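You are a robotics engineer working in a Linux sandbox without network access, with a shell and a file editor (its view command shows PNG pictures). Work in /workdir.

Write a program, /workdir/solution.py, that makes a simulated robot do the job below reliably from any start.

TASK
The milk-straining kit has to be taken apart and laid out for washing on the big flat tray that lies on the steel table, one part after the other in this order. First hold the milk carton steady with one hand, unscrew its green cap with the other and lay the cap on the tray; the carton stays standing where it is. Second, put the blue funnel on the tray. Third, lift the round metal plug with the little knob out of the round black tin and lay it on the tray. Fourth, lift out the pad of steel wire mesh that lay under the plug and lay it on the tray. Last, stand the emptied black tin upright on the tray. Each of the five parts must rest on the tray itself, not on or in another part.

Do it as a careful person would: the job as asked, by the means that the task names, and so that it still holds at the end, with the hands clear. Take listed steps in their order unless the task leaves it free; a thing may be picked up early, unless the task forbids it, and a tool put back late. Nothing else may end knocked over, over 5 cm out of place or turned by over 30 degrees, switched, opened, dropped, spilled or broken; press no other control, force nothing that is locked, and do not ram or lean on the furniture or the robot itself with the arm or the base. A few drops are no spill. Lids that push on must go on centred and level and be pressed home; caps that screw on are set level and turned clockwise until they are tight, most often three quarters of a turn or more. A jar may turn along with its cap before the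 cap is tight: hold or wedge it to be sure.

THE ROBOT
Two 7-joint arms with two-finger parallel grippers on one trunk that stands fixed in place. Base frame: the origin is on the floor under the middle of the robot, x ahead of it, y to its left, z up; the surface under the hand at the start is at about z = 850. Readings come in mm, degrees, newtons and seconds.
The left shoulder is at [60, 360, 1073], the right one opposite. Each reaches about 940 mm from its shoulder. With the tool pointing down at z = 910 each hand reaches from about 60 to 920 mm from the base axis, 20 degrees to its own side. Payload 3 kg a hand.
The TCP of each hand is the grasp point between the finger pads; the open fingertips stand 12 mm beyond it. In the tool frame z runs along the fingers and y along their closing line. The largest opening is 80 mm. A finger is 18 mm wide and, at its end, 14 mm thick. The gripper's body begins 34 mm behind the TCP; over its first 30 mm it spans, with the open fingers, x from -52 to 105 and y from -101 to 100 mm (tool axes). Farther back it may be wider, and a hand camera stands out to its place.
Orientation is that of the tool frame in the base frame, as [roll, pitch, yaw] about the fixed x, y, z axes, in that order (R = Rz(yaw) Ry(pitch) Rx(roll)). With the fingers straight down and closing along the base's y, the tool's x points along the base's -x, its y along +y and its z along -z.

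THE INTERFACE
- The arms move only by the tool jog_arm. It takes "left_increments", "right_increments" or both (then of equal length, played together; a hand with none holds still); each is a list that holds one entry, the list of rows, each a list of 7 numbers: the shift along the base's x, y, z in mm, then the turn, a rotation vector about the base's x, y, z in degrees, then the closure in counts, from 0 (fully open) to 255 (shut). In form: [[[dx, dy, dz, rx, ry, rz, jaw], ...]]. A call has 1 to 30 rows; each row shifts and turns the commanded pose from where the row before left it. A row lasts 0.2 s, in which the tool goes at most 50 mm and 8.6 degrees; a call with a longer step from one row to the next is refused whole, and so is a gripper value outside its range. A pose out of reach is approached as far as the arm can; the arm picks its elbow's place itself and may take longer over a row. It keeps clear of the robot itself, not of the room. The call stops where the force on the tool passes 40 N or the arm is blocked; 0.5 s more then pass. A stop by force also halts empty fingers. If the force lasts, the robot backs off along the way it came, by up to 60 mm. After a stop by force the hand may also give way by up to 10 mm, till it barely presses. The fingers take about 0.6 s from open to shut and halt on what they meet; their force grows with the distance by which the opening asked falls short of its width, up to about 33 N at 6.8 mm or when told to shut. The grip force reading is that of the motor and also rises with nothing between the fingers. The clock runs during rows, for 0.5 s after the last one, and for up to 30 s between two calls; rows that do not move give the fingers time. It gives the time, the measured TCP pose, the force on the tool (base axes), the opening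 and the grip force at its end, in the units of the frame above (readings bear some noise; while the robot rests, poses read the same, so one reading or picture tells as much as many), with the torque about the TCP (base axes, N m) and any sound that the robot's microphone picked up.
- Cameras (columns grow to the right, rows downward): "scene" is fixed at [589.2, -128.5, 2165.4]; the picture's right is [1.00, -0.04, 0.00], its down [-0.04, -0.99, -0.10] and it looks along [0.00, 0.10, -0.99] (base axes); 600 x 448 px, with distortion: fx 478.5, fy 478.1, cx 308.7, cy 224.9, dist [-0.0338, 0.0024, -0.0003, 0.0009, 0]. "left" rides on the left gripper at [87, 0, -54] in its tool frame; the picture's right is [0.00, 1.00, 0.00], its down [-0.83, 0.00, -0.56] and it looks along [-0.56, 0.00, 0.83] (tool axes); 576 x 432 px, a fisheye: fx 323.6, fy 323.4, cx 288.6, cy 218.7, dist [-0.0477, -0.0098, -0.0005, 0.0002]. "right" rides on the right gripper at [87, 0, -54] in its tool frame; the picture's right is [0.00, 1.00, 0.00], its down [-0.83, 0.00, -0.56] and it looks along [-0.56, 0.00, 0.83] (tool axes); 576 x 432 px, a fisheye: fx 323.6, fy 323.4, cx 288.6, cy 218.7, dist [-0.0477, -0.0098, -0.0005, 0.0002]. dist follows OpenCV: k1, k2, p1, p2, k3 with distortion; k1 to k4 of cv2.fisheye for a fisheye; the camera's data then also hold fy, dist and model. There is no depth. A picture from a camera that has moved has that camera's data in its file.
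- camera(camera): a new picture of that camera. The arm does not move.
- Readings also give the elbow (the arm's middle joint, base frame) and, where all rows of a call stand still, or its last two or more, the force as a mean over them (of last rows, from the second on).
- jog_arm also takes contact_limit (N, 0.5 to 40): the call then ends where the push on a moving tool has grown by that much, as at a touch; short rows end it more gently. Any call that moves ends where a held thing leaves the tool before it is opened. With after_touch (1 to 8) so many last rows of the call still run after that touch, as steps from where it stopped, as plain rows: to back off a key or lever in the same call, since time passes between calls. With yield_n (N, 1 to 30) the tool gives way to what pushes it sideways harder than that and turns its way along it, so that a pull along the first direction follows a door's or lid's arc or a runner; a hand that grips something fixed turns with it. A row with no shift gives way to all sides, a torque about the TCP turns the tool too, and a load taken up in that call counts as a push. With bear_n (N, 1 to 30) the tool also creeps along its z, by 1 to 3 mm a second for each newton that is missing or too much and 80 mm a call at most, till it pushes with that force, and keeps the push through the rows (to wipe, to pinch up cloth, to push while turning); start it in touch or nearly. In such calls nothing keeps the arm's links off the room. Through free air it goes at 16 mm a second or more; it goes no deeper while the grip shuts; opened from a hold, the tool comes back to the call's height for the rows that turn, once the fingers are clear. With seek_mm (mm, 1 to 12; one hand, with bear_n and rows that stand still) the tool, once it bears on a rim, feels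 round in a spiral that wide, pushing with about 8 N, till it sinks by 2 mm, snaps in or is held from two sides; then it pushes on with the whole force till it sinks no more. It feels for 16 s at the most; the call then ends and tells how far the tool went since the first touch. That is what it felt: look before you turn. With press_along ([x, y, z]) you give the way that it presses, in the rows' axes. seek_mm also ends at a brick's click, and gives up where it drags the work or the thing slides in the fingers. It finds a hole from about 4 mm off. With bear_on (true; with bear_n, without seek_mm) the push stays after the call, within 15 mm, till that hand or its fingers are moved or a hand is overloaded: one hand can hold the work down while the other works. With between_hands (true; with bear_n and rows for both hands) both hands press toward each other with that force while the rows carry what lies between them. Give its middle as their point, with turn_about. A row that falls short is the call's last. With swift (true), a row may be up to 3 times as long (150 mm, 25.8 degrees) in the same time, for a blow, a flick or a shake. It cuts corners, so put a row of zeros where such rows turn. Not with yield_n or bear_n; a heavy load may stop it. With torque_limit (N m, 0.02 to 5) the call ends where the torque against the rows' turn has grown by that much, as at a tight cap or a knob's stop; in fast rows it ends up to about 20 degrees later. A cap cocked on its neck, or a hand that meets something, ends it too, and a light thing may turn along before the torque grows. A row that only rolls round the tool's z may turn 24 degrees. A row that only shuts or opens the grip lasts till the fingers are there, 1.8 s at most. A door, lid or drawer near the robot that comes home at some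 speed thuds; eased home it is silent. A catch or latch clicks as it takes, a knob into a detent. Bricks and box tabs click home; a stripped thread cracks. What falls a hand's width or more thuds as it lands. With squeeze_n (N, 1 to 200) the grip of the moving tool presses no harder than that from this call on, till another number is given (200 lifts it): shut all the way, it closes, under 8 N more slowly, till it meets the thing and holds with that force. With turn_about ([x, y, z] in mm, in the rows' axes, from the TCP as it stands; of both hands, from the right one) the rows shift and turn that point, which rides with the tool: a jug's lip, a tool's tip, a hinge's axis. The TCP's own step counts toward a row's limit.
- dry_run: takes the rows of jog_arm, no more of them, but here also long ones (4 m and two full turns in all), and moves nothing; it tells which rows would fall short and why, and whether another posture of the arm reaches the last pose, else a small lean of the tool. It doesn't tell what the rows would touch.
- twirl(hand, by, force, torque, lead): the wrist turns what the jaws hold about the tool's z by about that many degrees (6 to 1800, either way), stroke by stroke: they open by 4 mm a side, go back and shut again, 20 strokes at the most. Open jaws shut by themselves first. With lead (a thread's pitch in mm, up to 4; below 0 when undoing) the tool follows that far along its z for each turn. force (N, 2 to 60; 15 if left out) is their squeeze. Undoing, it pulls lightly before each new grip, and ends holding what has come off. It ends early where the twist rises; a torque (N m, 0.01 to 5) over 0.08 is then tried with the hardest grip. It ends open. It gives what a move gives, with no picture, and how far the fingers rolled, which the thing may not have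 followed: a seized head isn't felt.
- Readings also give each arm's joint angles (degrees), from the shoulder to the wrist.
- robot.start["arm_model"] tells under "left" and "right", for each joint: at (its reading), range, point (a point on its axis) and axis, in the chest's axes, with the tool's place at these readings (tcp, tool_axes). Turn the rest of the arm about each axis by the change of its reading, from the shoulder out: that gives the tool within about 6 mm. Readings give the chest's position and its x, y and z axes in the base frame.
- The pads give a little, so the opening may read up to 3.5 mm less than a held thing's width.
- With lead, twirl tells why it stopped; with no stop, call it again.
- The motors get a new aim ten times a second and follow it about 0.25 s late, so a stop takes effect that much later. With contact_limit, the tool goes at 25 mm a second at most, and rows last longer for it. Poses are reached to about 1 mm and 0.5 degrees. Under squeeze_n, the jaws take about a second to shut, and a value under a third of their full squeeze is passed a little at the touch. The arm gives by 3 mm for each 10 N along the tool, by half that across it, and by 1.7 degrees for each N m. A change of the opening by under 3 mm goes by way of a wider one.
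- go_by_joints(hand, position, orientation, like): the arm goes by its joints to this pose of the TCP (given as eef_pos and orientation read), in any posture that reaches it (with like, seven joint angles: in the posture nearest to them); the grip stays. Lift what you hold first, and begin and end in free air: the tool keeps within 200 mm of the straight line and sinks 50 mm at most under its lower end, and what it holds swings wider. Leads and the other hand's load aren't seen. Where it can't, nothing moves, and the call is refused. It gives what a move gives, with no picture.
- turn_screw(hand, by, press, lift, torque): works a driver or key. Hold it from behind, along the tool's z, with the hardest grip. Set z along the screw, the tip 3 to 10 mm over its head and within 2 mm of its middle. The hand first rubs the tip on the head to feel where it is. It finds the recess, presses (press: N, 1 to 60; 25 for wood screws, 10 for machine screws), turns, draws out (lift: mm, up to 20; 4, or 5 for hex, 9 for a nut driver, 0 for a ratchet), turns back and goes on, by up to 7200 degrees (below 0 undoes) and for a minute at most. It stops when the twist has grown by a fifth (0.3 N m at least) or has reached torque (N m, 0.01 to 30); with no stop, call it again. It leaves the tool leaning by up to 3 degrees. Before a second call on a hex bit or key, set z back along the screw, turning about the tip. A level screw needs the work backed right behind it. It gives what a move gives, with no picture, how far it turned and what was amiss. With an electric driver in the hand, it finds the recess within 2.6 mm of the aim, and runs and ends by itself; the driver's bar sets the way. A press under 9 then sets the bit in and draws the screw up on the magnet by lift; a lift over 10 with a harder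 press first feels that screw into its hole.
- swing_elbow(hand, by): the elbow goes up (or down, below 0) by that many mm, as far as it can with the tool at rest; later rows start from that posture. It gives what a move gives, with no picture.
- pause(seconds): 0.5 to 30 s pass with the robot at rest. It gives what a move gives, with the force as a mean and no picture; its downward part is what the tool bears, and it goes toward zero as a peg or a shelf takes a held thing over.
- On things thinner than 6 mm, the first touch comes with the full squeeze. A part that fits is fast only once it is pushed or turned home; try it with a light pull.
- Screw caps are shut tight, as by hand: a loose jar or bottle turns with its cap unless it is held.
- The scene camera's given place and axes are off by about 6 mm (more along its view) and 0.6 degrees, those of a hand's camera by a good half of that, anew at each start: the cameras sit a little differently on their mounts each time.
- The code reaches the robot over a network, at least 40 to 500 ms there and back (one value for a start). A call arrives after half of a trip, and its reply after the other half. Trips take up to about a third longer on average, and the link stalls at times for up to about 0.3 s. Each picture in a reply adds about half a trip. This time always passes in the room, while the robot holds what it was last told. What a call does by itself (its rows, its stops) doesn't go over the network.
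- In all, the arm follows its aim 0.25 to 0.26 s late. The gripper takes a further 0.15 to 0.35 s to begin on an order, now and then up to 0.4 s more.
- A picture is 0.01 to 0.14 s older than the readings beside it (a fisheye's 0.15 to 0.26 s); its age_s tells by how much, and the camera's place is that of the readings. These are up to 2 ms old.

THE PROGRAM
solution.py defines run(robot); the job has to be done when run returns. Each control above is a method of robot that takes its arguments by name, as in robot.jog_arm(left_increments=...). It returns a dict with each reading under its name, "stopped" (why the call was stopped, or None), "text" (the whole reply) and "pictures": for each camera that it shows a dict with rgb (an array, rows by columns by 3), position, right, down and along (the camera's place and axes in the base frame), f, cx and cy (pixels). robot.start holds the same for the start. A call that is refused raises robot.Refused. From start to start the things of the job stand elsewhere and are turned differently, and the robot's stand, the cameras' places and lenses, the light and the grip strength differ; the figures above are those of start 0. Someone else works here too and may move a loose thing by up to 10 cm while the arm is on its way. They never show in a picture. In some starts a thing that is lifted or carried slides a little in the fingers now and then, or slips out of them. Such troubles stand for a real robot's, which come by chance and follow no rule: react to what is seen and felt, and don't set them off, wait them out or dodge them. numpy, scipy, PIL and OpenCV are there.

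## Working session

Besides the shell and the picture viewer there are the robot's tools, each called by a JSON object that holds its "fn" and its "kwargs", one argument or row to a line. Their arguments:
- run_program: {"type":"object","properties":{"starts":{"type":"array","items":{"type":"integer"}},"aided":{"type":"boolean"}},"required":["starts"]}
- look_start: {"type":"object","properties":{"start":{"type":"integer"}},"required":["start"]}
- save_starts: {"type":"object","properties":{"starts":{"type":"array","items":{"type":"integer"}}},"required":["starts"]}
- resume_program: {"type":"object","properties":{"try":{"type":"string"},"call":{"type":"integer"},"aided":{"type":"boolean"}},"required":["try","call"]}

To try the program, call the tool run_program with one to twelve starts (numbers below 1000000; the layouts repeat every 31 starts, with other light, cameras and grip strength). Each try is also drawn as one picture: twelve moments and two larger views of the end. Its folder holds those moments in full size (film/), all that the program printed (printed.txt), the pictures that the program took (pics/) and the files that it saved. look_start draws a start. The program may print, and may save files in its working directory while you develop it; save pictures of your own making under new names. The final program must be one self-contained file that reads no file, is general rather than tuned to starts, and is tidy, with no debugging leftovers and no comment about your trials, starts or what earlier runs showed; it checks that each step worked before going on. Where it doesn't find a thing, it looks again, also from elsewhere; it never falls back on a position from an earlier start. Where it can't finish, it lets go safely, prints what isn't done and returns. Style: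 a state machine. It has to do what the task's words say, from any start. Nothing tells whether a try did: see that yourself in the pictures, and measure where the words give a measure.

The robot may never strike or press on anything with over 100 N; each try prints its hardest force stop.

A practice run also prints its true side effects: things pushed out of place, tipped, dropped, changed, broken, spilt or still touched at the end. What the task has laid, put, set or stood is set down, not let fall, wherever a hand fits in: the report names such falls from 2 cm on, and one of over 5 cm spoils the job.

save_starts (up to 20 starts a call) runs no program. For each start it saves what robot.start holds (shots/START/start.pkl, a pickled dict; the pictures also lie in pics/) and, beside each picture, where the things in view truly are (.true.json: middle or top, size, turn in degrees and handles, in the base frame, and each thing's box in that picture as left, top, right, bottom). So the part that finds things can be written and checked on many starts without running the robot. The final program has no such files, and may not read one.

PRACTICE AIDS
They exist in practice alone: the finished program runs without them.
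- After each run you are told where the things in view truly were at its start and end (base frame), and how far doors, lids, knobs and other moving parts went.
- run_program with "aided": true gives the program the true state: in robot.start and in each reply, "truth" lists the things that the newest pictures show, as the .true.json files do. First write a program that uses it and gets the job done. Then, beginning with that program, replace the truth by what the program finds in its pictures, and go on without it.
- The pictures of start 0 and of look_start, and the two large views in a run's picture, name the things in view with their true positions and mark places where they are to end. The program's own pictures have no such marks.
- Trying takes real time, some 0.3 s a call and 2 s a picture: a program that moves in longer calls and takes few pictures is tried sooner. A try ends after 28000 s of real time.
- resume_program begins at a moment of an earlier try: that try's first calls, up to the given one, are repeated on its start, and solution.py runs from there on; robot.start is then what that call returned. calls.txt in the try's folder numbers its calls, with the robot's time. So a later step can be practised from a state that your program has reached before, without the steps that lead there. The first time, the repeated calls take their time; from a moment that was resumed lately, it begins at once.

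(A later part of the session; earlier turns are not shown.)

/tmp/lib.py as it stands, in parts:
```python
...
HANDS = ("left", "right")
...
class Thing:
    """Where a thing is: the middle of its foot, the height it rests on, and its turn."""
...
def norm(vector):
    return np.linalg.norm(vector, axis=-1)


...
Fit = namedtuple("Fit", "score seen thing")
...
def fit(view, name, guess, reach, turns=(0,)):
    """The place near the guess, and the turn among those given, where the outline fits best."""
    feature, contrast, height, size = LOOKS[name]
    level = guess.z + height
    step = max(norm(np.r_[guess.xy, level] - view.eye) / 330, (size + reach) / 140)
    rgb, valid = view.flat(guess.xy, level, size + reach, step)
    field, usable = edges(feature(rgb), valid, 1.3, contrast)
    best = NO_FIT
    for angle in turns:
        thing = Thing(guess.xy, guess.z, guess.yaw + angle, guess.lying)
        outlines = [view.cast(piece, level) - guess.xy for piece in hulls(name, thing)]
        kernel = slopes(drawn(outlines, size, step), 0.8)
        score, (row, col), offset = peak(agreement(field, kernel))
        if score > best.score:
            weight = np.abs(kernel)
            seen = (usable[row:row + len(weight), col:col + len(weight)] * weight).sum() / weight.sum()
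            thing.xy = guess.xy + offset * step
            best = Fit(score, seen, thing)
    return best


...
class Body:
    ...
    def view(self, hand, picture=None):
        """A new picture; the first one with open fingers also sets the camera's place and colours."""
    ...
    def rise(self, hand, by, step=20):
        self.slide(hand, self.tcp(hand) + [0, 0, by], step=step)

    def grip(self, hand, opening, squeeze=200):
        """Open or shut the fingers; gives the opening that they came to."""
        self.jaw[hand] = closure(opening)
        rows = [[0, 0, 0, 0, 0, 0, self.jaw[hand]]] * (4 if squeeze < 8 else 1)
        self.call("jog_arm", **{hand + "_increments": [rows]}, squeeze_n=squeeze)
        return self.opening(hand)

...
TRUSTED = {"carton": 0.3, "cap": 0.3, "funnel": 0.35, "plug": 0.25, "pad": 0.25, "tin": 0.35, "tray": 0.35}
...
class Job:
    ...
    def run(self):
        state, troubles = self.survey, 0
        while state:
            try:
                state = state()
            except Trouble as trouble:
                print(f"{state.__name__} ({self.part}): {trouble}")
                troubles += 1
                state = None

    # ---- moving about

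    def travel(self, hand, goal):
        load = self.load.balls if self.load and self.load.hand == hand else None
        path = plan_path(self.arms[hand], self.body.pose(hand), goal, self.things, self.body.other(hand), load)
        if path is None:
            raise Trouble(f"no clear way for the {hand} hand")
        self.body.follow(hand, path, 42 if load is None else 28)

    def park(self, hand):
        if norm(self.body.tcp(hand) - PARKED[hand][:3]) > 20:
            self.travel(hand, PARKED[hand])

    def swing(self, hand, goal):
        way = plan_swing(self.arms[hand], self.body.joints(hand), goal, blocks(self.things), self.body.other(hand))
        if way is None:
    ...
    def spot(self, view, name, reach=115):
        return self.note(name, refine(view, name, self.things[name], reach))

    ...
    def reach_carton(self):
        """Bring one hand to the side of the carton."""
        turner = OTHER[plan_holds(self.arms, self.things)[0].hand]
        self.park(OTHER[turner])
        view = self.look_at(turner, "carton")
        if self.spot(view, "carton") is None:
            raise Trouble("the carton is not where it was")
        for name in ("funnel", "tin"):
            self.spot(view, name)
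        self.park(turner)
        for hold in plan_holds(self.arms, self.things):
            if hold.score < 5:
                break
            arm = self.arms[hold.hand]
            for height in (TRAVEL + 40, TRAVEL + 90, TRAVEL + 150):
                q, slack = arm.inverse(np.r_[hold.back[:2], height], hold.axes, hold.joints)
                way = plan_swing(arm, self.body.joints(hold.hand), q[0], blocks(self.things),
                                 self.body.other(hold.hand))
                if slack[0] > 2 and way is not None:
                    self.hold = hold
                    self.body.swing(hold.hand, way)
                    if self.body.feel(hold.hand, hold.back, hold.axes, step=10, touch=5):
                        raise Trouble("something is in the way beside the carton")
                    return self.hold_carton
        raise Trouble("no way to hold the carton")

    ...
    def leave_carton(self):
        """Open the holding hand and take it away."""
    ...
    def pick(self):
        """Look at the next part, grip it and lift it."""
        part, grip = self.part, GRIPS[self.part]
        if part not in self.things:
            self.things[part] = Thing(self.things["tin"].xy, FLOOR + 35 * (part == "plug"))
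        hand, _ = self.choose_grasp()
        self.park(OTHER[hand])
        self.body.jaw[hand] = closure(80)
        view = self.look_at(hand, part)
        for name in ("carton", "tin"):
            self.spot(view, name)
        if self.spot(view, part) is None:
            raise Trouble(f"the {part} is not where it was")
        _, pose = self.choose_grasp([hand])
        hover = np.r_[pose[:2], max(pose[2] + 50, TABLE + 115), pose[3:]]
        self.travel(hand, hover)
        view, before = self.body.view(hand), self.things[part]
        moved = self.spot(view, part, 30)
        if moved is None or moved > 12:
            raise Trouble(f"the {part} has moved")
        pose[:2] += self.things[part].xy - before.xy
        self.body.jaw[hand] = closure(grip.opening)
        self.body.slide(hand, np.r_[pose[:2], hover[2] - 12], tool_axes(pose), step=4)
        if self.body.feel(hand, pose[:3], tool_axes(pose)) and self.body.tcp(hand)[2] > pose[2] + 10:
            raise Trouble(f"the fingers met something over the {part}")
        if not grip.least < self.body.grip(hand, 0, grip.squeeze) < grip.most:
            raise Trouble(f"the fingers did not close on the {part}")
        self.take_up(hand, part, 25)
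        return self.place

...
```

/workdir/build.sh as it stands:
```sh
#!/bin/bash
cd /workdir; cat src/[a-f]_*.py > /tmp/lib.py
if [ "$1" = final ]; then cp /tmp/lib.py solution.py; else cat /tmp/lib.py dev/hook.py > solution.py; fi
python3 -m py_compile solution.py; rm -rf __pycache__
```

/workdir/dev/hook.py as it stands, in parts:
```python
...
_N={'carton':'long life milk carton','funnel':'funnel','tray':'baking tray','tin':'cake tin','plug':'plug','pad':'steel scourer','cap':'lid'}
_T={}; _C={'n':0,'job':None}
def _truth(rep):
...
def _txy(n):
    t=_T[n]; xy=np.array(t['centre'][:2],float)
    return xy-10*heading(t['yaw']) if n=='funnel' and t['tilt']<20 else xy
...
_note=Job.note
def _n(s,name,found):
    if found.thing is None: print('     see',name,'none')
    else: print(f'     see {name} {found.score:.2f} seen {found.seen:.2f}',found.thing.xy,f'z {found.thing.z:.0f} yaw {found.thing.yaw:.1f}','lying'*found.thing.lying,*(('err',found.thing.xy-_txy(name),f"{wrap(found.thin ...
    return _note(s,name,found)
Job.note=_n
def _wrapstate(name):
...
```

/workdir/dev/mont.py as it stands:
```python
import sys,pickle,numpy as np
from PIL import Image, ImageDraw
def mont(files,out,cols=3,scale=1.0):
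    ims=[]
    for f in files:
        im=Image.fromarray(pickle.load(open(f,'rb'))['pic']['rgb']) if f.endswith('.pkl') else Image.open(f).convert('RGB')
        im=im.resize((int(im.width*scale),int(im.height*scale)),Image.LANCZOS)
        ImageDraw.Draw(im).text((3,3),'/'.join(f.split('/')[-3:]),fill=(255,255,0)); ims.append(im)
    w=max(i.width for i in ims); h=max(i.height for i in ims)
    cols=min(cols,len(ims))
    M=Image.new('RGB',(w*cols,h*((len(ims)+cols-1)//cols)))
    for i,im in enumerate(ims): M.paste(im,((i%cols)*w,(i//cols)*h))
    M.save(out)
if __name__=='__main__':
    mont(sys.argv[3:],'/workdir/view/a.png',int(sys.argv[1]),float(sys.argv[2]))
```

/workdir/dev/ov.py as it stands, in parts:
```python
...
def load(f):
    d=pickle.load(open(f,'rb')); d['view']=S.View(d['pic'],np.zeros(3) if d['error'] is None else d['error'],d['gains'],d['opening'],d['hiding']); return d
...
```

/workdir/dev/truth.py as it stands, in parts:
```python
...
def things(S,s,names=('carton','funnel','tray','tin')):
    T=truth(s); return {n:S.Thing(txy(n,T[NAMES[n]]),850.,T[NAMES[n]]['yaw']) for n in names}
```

View /workdir/view/a.png

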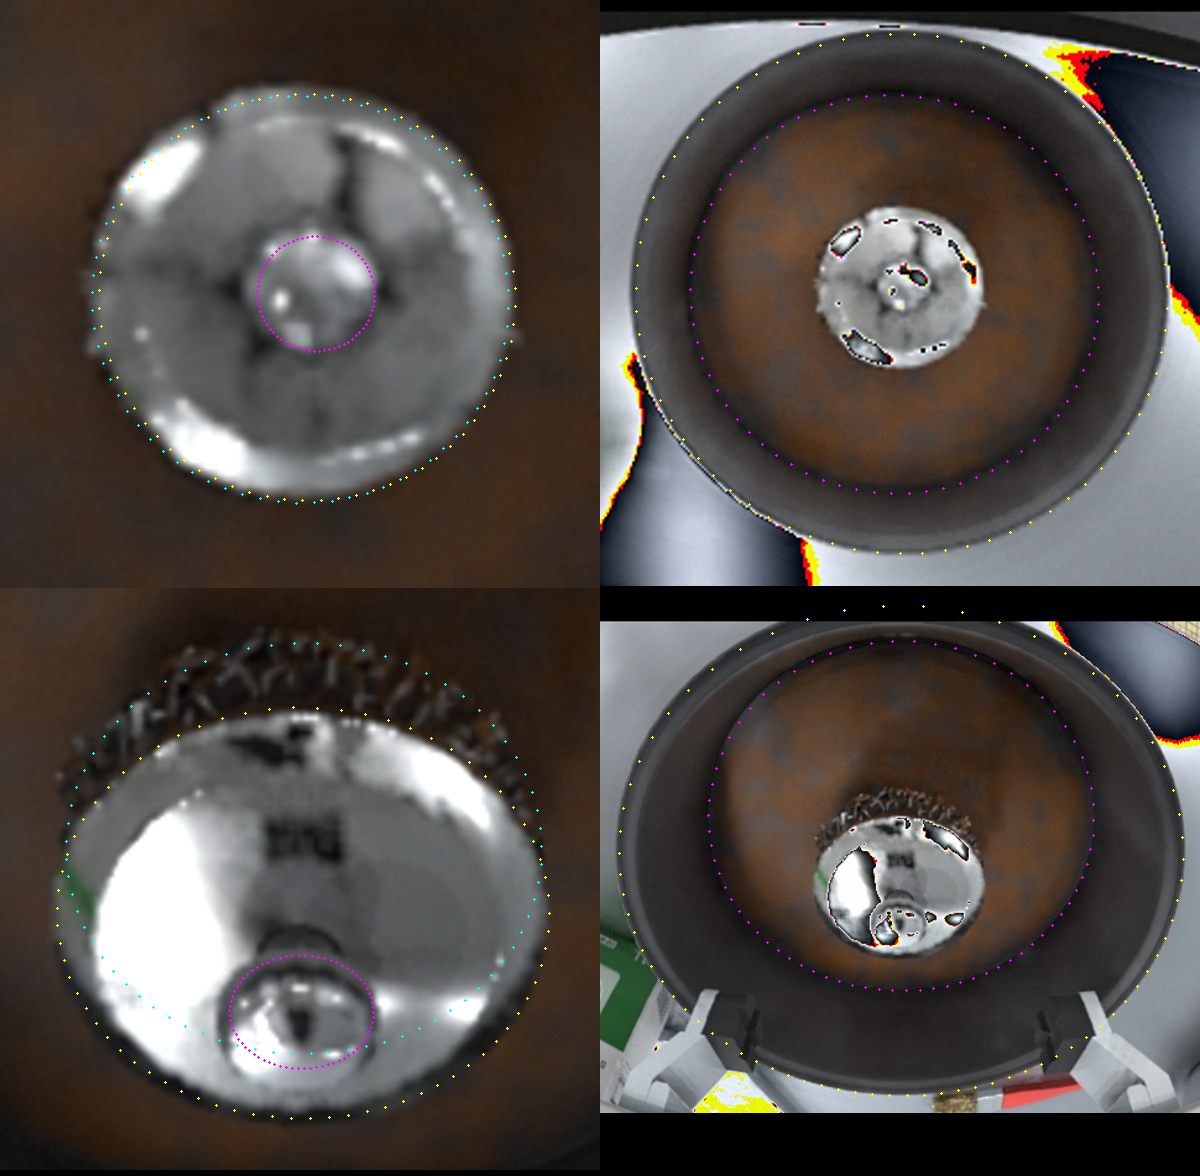

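```bash
cd /workdir && python3 - <<'E'
p='dev/hook.py'; s=open(p).read()
s=s.replace("_T={}; _C=","""_LOG=open('log.txt','w'); _print=print
def print(*a):
    _print(*a,file=_LOG,flush=True)
    if not str(a[0]).startswith((' ','STATE')): _print(*a)
_CHEAT=__CHEAT__
_T={}; _C=""")
s=s.replace("    return _note(s,name,found)\n","""    if _CHEAT and name in _T and name==(s.part if s.part!='cap' or 'cap' in s.things else 'carton') and _T[name]['tilt']<20 and (found.score<TRUSTED[name] or norm(found.thing.xy-_txy(name))>5) and name in s.things:
        print('     CHEAT',name); found=Fit(1,1,Thing(_txy(name),s.things[name].z,_T[name]['yaw']))
    return _note(s,name,found)
""")
open(p,'w').write(s)
p='build.sh'; s=open(p).read()
s=s.replace('cat /tmp/lib.py dev/hook.py > solution.py','cat /tmp/lib.py dev/hook.py | sed "s/__CHEAT__/$([ "$1" = cheat ] && echo True || echo False)/" > solution.py')
open(p,'w').write(s)
p='src/f_job.py'; s=open(p).read()
s=s.replace("""                troubles += 1
                state = None
""","""                troubles += 1
                state = None if troubles > 3 else self.recover

    def recover(self):
        if self.load:
            hand, part = self.load.hand, self.load.part
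            self.body.grip(hand, 80)
            self.body.view(hand)
            self.load = None
            self.body.rise(hand, 60)
            self.body.view(hand)
            return None
        if self.hold:
            self.leave_carton()
        for hand in HANDS:
            self.body.rise(hand, 40)
        return self.reach_carton if self.part == "cap" else self.pick
""")
s=s.replace("""        for name in ("carton", "tin"):
            self.spot(view, name)
""","""        for name in ("carton", "tin"):
            if name != part and norm(self.things[name].xy - view.eye[:2]) < 120:
                self.spot(view, name)
""")
s=s.replace("""        for name in ("funnel", "tin"):
            self.spot(view, name)
        self.park(turner)""","""        self.park(turner)""")
open(p,'w').write(s)
p='src/c_see.py'; s=open(p).read()
s=s.replace("step = max(norm(np.r_[guess.xy, level] - view.eye) / 330, (size + reach) / 140)","step = max(norm(np.r_[guess.xy, level] - view.eye) / 330, (size + reach) / 140, size / 45)")
open(p,'w').write(s)
E
./build.sh cheat; grep -n "_CHEAT=" solution.py
```

```text
1234:_CHEAT=True
```

{"fn": "run_program", "kwargs": {
  "starts": [0,5,8,12],
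  "aided": true
}}

```text
start 0: the program ran to its end; ended at 255 s after 107 calls; force stops 0; side effects: none; picture: runs/010_start0/film.png
truly, at the start (base frame, mm): long life milk carton middle [475.0, 45.0, 951.0], turned 71.0 degrees; funnel middle [364.0, -254.0, 912.0], turned -91.0 degrees; baking tray middle [872.0, 0.0, 860.0], turned 14.0 degrees; plug middle [370.0, 250.0, 902.0], turned -90.0 degrees; steel scourer middle [370.0, 250.0, 871.0], turned -90.0 degrees; cake tin middle [370.0, 250.0, 887.0], turned -90.0 degrees; lid middle [475.0, 45.0, 1051.0], turned 71.0 degrees; pastry brush middle [620.0, 400.0, 855.0], turned -78.0 degrees
truly, at the end (base frame, mm): long life milk carton middle [475.0, 45.0, 951.0], turned 71.0 degrees; funnel middle [796.0, -125.0, 916.0], turned -94.0 degrees; baking tray middle [872.0, 0.0, 860.0], turned 14.0 degrees; plug middle [651.0, -82.0, 867.0], turned -84.0 degrees; steel scourer middle [691.0, 53.0, 871.0], turned -90.0 degrees; cake tin middle [889.0, 74.0, 891.0], turned 13.0 degrees; deep steel basin middle [452.0, -490.0, 889.0], turned -90.0 degrees
END ['cap', 'funnel', 'plug', 'pad', 'tin']

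start 5: the program ran to its end; ended at 87 s after 28 calls; force stops 0; side effects: milk is still touched; picture: runs/010_start5/film.png
truly, at the start (base frame, mm): long life milk carton middle [349.0, -191.0, 951.0], turned -169.0 degrees; funnel middle [486.0, -318.0, 912.0], turned -92.0 degrees; baking tray middle [930.0, -229.0, 860.0], turned 91.0 degrees; plug middle [420.0, 150.0, 902.0], turned -90.0 degrees; steel scourer middle [420.0, 150.0, 871.0], turned -90.0 degrees; cake tin middle [420.0, 150.0, 887.0], turned -90.0 degrees; lid middle [349.0, -191.0, 1051.0], turned -169.0 degrees; pastry brush middle [670.0, 300.0, 855.0], turned -78.0 degrees
truly, at the end (base frame, mm): long life milk carton middle [349.0, -191.0, 951.0], turned -169.0 degrees; funnel middle [486.0, -318.0, 912.0], turned -92.0 degrees; baking tray middle [930.0, -229.0, 860.0], turned 91.0 degrees; plug middle [420.0, 150.0, 902.0], turned -90.0 degrees; steel scourer middle [420.0, 150.0, 871.0], turned -90.0 degrees; cake tin middle [420.0, 150.0, 887.0], turned -90.0 degrees; lid middle [317.0, -294.0, 855.0], turned 34.0 degrees; deep steel basin middle [502.0, -590.0, 889.0], turned -90.0 degrees
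place (cap): no spot on the tray for the cap
END []

start 8: the program ran to its end; ended at 298 s after 114 calls; force stops 0; side effects: none; picture: runs/010_start8/film.png
truly, at the start (base frame, mm): long life milk carton middle [411.0, -18.0, 951.0], turned -88.0 degrees; funnel middle [434.0, -196.0, 912.0], turned -150.0 degrees; baking tray middle [861.0, -47.0, 860.0], turned -177.0 degrees; plug middle [420.0, 200.0, 902.0], turned -90.0 degrees; steel scourer middle [420.0, 200.0, 871.0], turned -90.0 degrees; cake tin middle [420.0, 200.0, 887.0], turned -90.0 degrees; lid middle [411.0, -18.0, 1051.0], turned -88.0 degrees; pastry brush middle [670.0, 350.0, 855.0], turned -78.0 degrees
truly, at the end (base frame, mm): long life milk carton middle [411.0, -18.0, 951.0], turned -89.0 degrees; funnel middle [667.0, -153.0, 916.0], turned -156.0 degrees; baking tray middle [861.0, -47.0, 860.0], turned -177.0 degrees; plug middle [777.0, 73.0, 867.0], turned -59.0 degrees; steel scourer middle [651.0, 53.0, 871.0], turned -94.0 degrees; cake tin middle [885.0, -78.0, 891.0], turned -81.0 degrees; deep steel basin middle [502.0, -540.0, 889.0], turned -90.0 degrees
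reach_carton (cap): no way to hold the carton
END ['cap', 'funnel', 'plug', 'pad', 'tin']

start 12: the program ran to its end; ended at 214 s after 87 calls; force stops 0; side effects: none; picture: runs/010_start12/film.png
truly, at the start (base frame, mm): long life milk carton middle [532.0, 97.0, 951.0], turned -82.0 degrees; funnel middle [311.0, -266.0, 912.0], turned -16.0 degrees; baking tray middle [912.0, -59.0, 860.0], turned 98.0 degrees; plug middle [370.0, 250.0, 902.0], turned -90.0 degrees; steel scourer middle [370.0, 250.0, 871.0], turned -90.0 degrees; cake tin middle [370.0, 250.0, 887.0], turned -90.0 degrees; lid middle [532.0, 97.0, 1051.0], turned -82.0 degrees; pastry brush middle [620.0, 400.0, 855.0], turned -78.0 degrees; deep steel basin middle [452.0, -490.0, 889.0], turned -90.0 degrees
truly, at the end (base frame, mm): long life milk carton middle [532.0, 97.0, 951.0], turned -82.0 degrees; funnel middle [780.0, 84.0, 916.0], turned -14.0 degrees; baking tray middle [912.0, -59.0, 860.0], turned 98.0 degrees; plug middle [813.0, -307.0, 867.0], turned -89.0 degrees; steel scourer middle [370.0, 249.0, 871.0], turned -91.0 degrees; cake tin middle [370.0, 250.0, 887.0], turned -90.0 degrees; pastry brush middle [620.0, 400.0, 855.0], turned -78.0 degrees
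pick (pad): the part slipped from the right hand
END ['cap', 'funnel', 'plug']
```

```bash
cd /workdir && grep -hE "see|CHEAT|TRUTH|STATE" runs/010_start0/log.txt | cut -c1-110; echo; tail -32 runs/010_start12/log.txt | cut -c1-210
```

```text
STATE survey cap cpu 1
     see tray 0.61 seen 1.00 [876.    2.3] z 850 yaw 14.5  err [4.  2.3] 0.5
     see carton 0.50 seen 1.00 [478.9  46.5] z 850 yaw 71.0  err [3.9 1.5] 0.0
     see funnel 0.65 seen 1.00 [ 366.6 -248.3] z 850 yaw 0.0  err [ 2.4 -4.3] 
     see tin 0.74 seen 1.00 [368.7 246.9] z 850 yaw 0.0  err [-1.3 -3.1] 
STATE reach_carton cap cpu 2
     see carton 0.73 seen 1.00 [473.9  44.3] z 850 yaw 71.0  err [-1.1 -0.7] 0.0
STATE hold_carton cap cpu 5
     see carton 0.69 seen 1.00 [473.9  44.5] z 850 yaw 71.0  err [-1.1 -0.5] 0.0
STATE unscrew cap cpu 6
     see carton 0.68 seen 0.90 [473.6  43.5] z 850 yaw 71.0  err [-1.4 -1.5] 0.0
   TRUTH moved cap [475.0, 45.0, 1051.0] -> [475.0, 45.0, 1059.0] yaw 91.0 tilt 0
STATE place cap cpu 6
STATE confirm cap cpu 7
     see cap 0.34 seen 1.00 [ 678.5 -194.9] z 854 yaw 0.0  err [-0.5  0.1] 
STATE leave_carton funnel cpu 7
STATE pick funnel cpu 7
     see funnel 0.69 seen 1.00 [ 363.2 -245.2] z 850 yaw 0.0  err [-1.  -1.2] 
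     see funnel 0.65 seen 1.00 [ 362.7 -244.7] z 850 yaw 0.0  err [-1.4 -0.7] 
STATE place funnel cpu 8
STATE confirm funnel cpu 9
     see funnel 0.61 seen 1.00 [ 795.7 -115.1] z 854 yaw 0.0  err [-1.  -0.1] 
STATE pick plug cpu 9
     see tin 0.75 seen 1.00 [371.7 249.6] z 850 yaw 0.0  err [ 1.7 -0.4] 
     see plug 0.62 seen 1.00 [369.2 248.7] z 889 yaw 0.0  err [-0.8 -1.3] 
     see plug 0.33 seen 1.00 [365.1 248.8] z 889 yaw 0.0  err [-4.9 -1.2] 
     CHEAT plug
STATE place plug cpu 9
STATE confirm plug cpu 10
     see plug 0.12 seen 1.00 [656.4 -75.4] z 854 yaw 0.0  err [5.4 6.6] 
     CHEAT plug
STATE pick pad cpu 10
     see tin 0.74 seen 1.00 [371.9 249.6] z 850 yaw 0.0  err [ 1.9 -0.4] 
     see pad 0.22 seen 1.00 [431.6 186.1] z 854 yaw 0.0  err [ 61.6 -61.9] 
     CHEAT pad
     see pad 0.13 seen 1.00 [357.3 251.7] z 854 yaw -90.0  err [-12.7   3.7] 
     CHEAT pad
STATE place pad cpu 11
STATE confirm pad cpu 11
     see pad 0.38 seen 1.00 [684.3  51.4] z 854 yaw 0.0  err [-6.7 -1.6] 
     CHEAT pad
STATE pick tin cpu 11
     see tin 0.75 seen 1.00 [371.6 249.9] z 850 yaw 0.0  err [ 1.6 -0.1] 
     see tin 0.63 seen 0.54 [372.1 249.6] z 850 yaw 0.0  err [ 2.1 -0.4] 
   TRUTH moved tin [370.0, 250.0, 887.0] -> [367.0, 256.0, 887.0] yaw -93.0 tilt 0
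STATE place tin cpu 12
STATE confirm tin cpu 12
     see tin 0.55 seen 0.47 [889.3  76.6] z 854 yaw 0.0  err [0.3 2.6] 
STATE finish None cpu 12

  64 t=168.1 jog12 r [365.3 249.  910.6] F [-0.8 -1.2 -0.3] w 50.2 0.1 q [ 25  44  47  94 -37  59  82]  
  65 t=170.4 jog1 r [365.3 249.  910.7] F [-0.2  0.7  0.6] w 19.7 22.7 q [ 25  44  47  94 -37  59  82]  
  66 t=171.8 jog4 r [365.8 249.5 935. ] F [-0.3 -0.3 -0.2] w 19.7 23.3 q [ 25  42  48  93 -35  61  80]  
STATE place plug cpu 12
  67 t=179.2 jog30 r [ 790.6 -295.1  943.9] F [ 0.1 -0.7  0. ] w 20.3 22.2 q [-22  47  39  77 -30  66  16]  
  68 t=180.8 jog5 r [ 806.9 -307.5  906.2] F [-0.3 -0.5 -0.7] w 20.3 22.6 q [-20  53  37  72 -31  65  14]  
  69 t=185.0 jog21 r [ 807.6 -307.6  875.8] F [-0.9  0.2  0.3] w 20.3 22.7 q [-20  56  36  72 -34  63  15] stopped in row 18 (right hand): the force on the tool changed by as much as was asked; the 
  70 t=186.2 jog6 r [ 807.6 -307.6  875.8] F [-0.2 -0.4  1. ] w 20.3 22.7 q [-20  56  36  72 -34  63  15] stopped in row 3 (right hand): the force on the tool changed by as much as was asked; the  
  71 t=187.2 jog2 r [ 807.6 -307.6  875.8] F [0.  0.1 0.9] w 20.3 22.8 q [-20  56  36  72 -34  63  15]  
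  72 t=188.4 jog1 r [ 807.1 -307.4  876.1] F [ 0.4 -0.3 -0.4] w 49.9 0.0 q [-20  56  37  72 -34  63  15]  
  73 t=190.1 jog5 r [ 806.9 -307.9  936.6] F [-0.4  0.2  0.2] w 49.9 0.2 q [-21  51  38  71 -31  68  14]  
STATE confirm plug cpu 13
  74 t=191.3 jog1 r [ 806.9 -307.9  936.5] F [0.2 0.6 0.6] w 80.3 0.0 q [-21  51  38  71 -31  68  14]  
     see plug 0.08 seen 1.00 [ 819.  -300.1] z 854 yaw 0.0  err [6.  6.9] 
     CHEAT plug
STATE pick pad cpu 13
  76 t=197.4 jog24 r [ 439.1  249.4 1121.3] F [0.2 0.4 0.2] w 80.3 0.0 q [ 40  56  44  30 -20 109  63]  
     see tin 0.73 seen 1.00 [373.2 249.8] z 850 yaw 0.0  err [ 3.2 -0.2] 
     see pad 0.20 seen 1.00 [414.1 171.4] z 854 yaw 0.0  err [ 44.1 -78.6] 
     CHEAT pad
  78 t=200.4 jog10 r [369.7 252.5 965.2] F [-0.1 -0.1 -0.1] w 80.3 0.0 q [ 29  38  43  91 -28  62  76]  
     see pad 0.14 seen 1.00 [359.4 253.4] z 854 yaw -90.0  err [-10.6   3.4] 
     CHEAT pad
  80 t=202.2 jog5 r [369.7 250.9 951.8] F [0.2 0.5 0.3] w 80.3 0.2 q [ 29  38  42  92 -29  61  76]  
  81 t=206.3 jog17 r [370.6 248.6 890.2] F [ 0.2  0.1 -1. ] w 80.3 0.0 q [ 31  43  39  94 -31  55  77]  
  82 t=209.1 jog4 r [370.5 248.6 890.1] F [ 0.2 -0.8 -1.7] w 59.6 11.4 q [ 31  43  39  94 -31  55  77]  
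  83 t=210.6 jog4 r [370.4 248.7 912.1] F [-0.4  0.3  0. ] w 47.6 0.1 q [ 30  41  40  94 -30  57  77] stopped in row 4 (right hand): the held thing left the tool; the commanded pose is now the 
pick (pad): the part slipped from the right hand
STATE recover pad cpu 14
  84 t=211.8 jog1 r [370.2 248.9 911.7] F [ 0.3 -0.2  0.5] w 79.7 0.1 q [ 31  41  40  93 -30  57  77]  
  86 t=213.6 jog5 r [370.  248.7 972.4] F [0.2 0.2 0.3] w 79.7 0.0 q [ 30  36  42  92 -26  63  75]  
END ['cap', 'funnel', 'plug']
```

View /workdir/runs/010_start0/film.png

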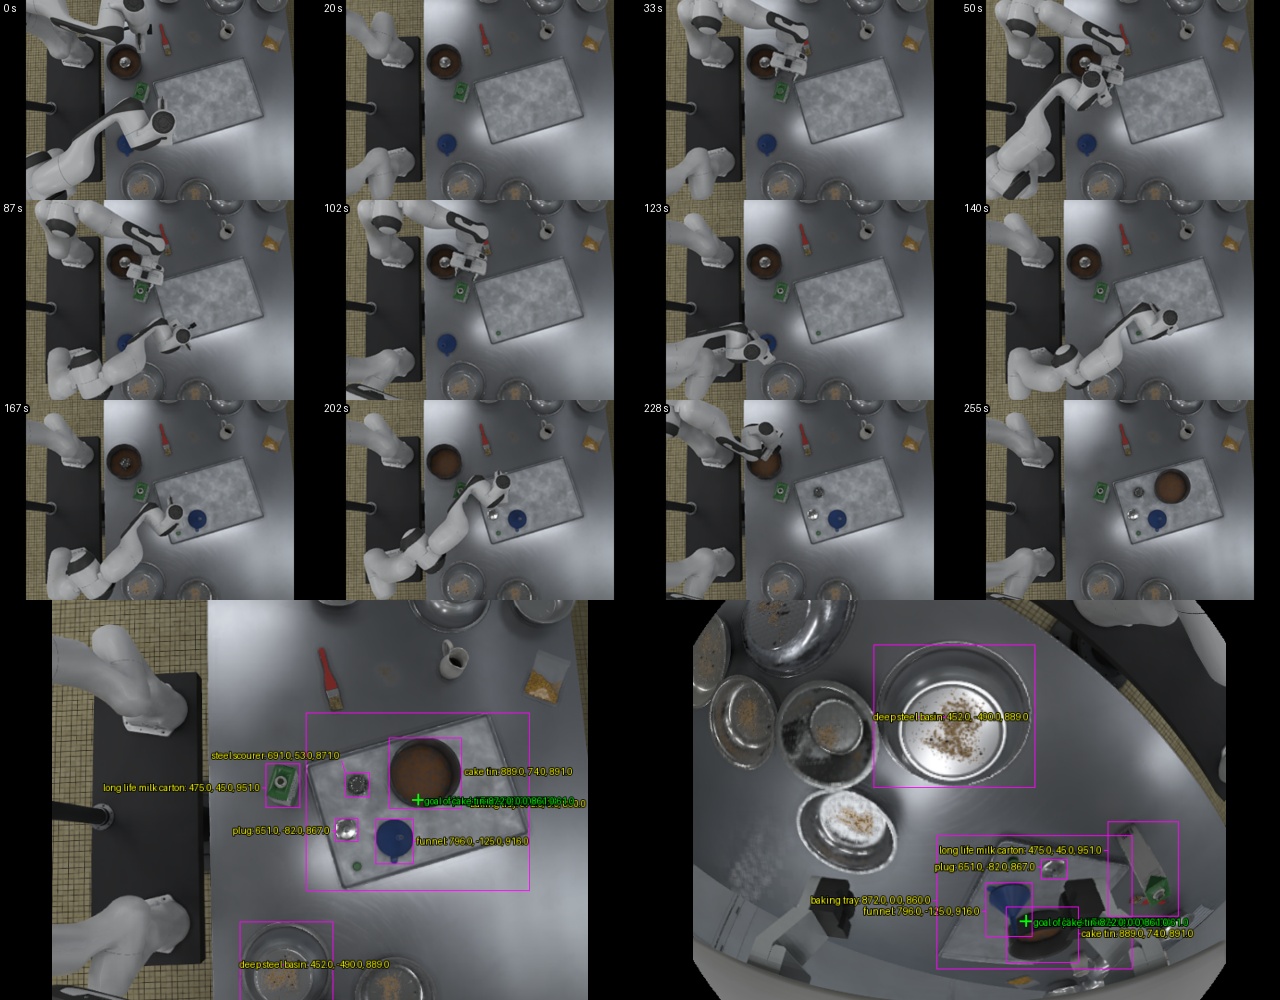

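```bash
cd /workdir; for s in 0 8; do sed -n '/STATE pick pad/,/STATE confirm pad/p' runs/010_start$s/log.txt | grep -v see | cut -c1-150; done; sed -n '/STATE pick tin/,$p' runs/010_start0/log.txt | cut -c1-150; python3 dev/mont.py 3 0.9 runs/010_start{0,8,12}/v*confirm_plug.pkl runs/010_start{0,8}/v*pick_pad.pkl runs/010_start{0,8}/v*confirm_pad.pkl
```

```text
STATE pick pad cpu 10
  74 t=181.4 jog18 r [ 440.1  249.8 1118.8] F [-0.5 -0.6  0. ] w 79.5 0.2 q [ 44  55  32  29 -11 109  60]  ['right hand out of reach, approached as fa
     CHEAT pad
  76 t=184.5 jog10 r [368.4 248.3 964.9] F [ 0.3  0.3 -0.6] w 79.5 0.1 q [ 38  33  31  93 -19  60  71]  
     CHEAT pad
  78 t=186.3 jog5 r [371.5 247.9 952.9] F [-0.4 -0.5  0. ] w 79.5 0.1 q [ 38  34  30  93 -20  58  72]  
  79 t=190.3 jog17 r [369.1 247.7 889.1] F [-0.4  1.   0.3] w 79.5 0.0 q [ 38  39  29  95 -23  52  74]  
  80 t=193.7 jog4 r [369.1 247.6 888.8] F [-0.6 -0.2 -0.3] w 61.3 1.8 q [ 38  39  29  95 -23  52  74]  
  81 t=195.6 jog4 r [369.3 246.2 915.1] F [ 1.   0.3 -0.3] w 58.8 3.2 q [ 37  37  30  95 -22  54  73]  
STATE place pad cpu 11
  82 t=201.7 jog25 r [688.3  55.8 917.9] F [ 0.2  0.1 -0.4] w 58.8 2.6 q [ 18  49  24  70 -19  64  39]  
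  83 t=205.5 jog16 r [689.5  52.6 890.1] F [-0.3  0.4  0.1] w 58.8 2.7 q [ 18  51  23  71 -20  62  39]  
  84 t=206.7 jog1 r [689.5  52.6 890.1] F [-0.1  0.7 -0.1] w 80.2 0.1 q [ 18  51  23  71 -20  62  39]  
  85 t=208.4 jog5 r [689.3  51.5 949.9] F [ 0.1 -0.4 -0.8] w 80.2 0.1 q [ 17  47  25  69 -20  68  39]  
STATE confirm pad cpu 11
STATE pick pad cpu 14
  80 t=218.6 jog16 l [ 484.9  209.1 1122.7] F [-0.2 -0.1  0.2] w 80.1 0.1 q [  5  -8  10 118   8  87  20]  
     CHEAT pad
  82 t=221.8 jog10 l [420.4 198.4 964.1] F [-0.4 -0.3 -0.5] w 80.1 0.0 q [  8 -18  17 154   7  43  24]  
     CHEAT pad
  84 t=223.7 jog4 l [419.8 200.6 952.6] F [-0.6 -0.2  0.1] w 80.1 0.1 q [  8 -16  17 155   7  41  24]  
  85 t=227.9 jog17 l [420.2 200.3 889.1] F [ 0.2 -0.9 -1.2] w 80.1 0.0 q [  6  -6  18 157   3  28  28]  
  86 t=230.9 jog4 l [420.3 200.3 889.6] F [-0.5  0.1  0.2] w 60.6 4.9 q [  6  -6  18 157   3  28  28]  
  87 t=233.0 jog4 l [419.5 200.5 914.2] F [ 0.5 -0.2  0.6] w 59.0 2.5 q [  7 -10  18 157   5  33  27]  
STATE place pad cpu 14
  88 t=237.9 jog18 l [653.9  53.7 919.5] F [-0.8  0.  -0.9] w 57.9 2.4 q [ 13  31  17  98 -11  52  36]  
  89 t=241.9 jog16 l [651.3  53.  889.7] F [-0.2  0.1  0.1] w 57.9 2.4 q [ 12  34  18 100 -13  48  38]  
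  90 t=243.3 jog1 l [651.4  53.  889.9] F [ 0.4  0.4 -0.4] w 80.0 0.0 q [ 12  34  18 100 -13  48  38]  
  91 t=245.0 jog5 l [651.7  52.8 949.9] F [ 0.5  0.5 -0.2] w 80.0 0.0 q [ 11  29  19  98 -11  54  36]  
STATE confirm pad cpu 15
STATE pick tin cpu 11
  88 t=215.2 jog25 r [ 379.8 -519.4 1299.6] F [ 0.2 -0.5  0.3] w 80.2 0.1 q [-17 -33  -6 117  -4  96 -53]  
  89 t=219.3 jog13 l [ 425.2  212.3 1120.5] F [ 0.   0.1 -0.8] w 80.2 0.0 q [-14 -21  34 128   6  88 -20]  
     see tin 0.75 seen 1.00 [371.6 249.9] z 850 yaw 0.0  err [ 1.6 -0.1] 
  91 t=222.4 jog11 l [428.  332.3 966. ] F [-0.6 -0.5  0.4] w 80.2 0.1 q [-17 -24  22 159  12  44 -40]  
     see tin 0.63 seen 0.54 [372.1 249.6] z 850 yaw 0.0  err [ 2.1 -0.4] 
  93 t=224.2 jog5 l [429.5 333.1 953.7] F [-0.1 -0.7  0.5] w 44.0 0.1 q [-17 -21  23 159  12  42 -39]  
  94 t=227.8 jog15 l [428.2 331.2 900.2] F [ 0.6 -0.2  0.5] w 44.0 0.1 q [-18 -12  24 161  10  30 -37]  
   TRUTH moved tin [370.0, 250.0, 887.0] -> [367.0, 256.0, 887.0] yaw -93.0 tilt 0
  95 t=229.3 jog1 l [428.2 331.2 900.3] F [0.4 0.6 0.2] w 3.1 32.6 q [-18 -12  24 161  10  30 -37]  
  96 t=230.7 jog4 l [428.2 330.7 925.5] F [ 0.  -0.2 -4.2] w 3.1 32.8 q [-17 -17  23 161  12  35 -38]  
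STATE place tin cpu 12
  97 t=237.5 jog24 l [798.5 114.2 933.8] F [ 0.  -0.5 -3.8] w 3.6 33.2 q [  8  54  19  57 -16  70  96]  
  98 t=241.8 jog20 l [798.8 112.1 904.3] F [ 1.   0.1 -3.1] w 3.2 32.8 q [  8  56  18  59 -16  67  96] stopped in row 18 (left hand): the force on the
  99 t=243.3 jog6 l [798.6 112.4 904.2] F [ 0.2 -0.4 -2.5] w 3.2 33.4 q [  8  56  18  59 -16  67  96] stopped in row 4 (left hand): the force on the t
  100 t=244.4 jog2 l [799.1 111.6 904.8] F [ 0.7 -0.5 -2. ] w 3.2 33.2 q [  9  56  18  58 -16  68  96]  
  101 t=246.4 jog1 l [798.2 111.2 903.1] F [-0.2  1.   0.9] w 33.4 0.1 q [  9  57  18  57 -16  68  96]  
  102 t=248.0 jog5 l [797.6 111.1 963.7] F [-0.7 -0.1  0.8] w 33.4 0.2 q [  9  54  18  54 -15  75  95]  
STATE confirm tin cpu 12
  103 t=249.4 jog1 l [797.7 111.1 963.8] F [ 0.4 -0.3 -0.5] w 79.8 0.0 q [  9  54  18  54 -15  75  95]  
     see tin 0.55 seen 0.47 [889.3  76.6] z 854 yaw 0.0  err [0.3 2.6] 
STATE finish None cpu 12
  105 t=254.8 jog22 l [ 381.2  520.8 1299.8] F [1.  0.1 0. ] w 79.8 0.0 q [-18 -33  -6 117  -3  96 -53]  
END ['cap', 'funnel', 'plug', 'pad', 'tin']
```

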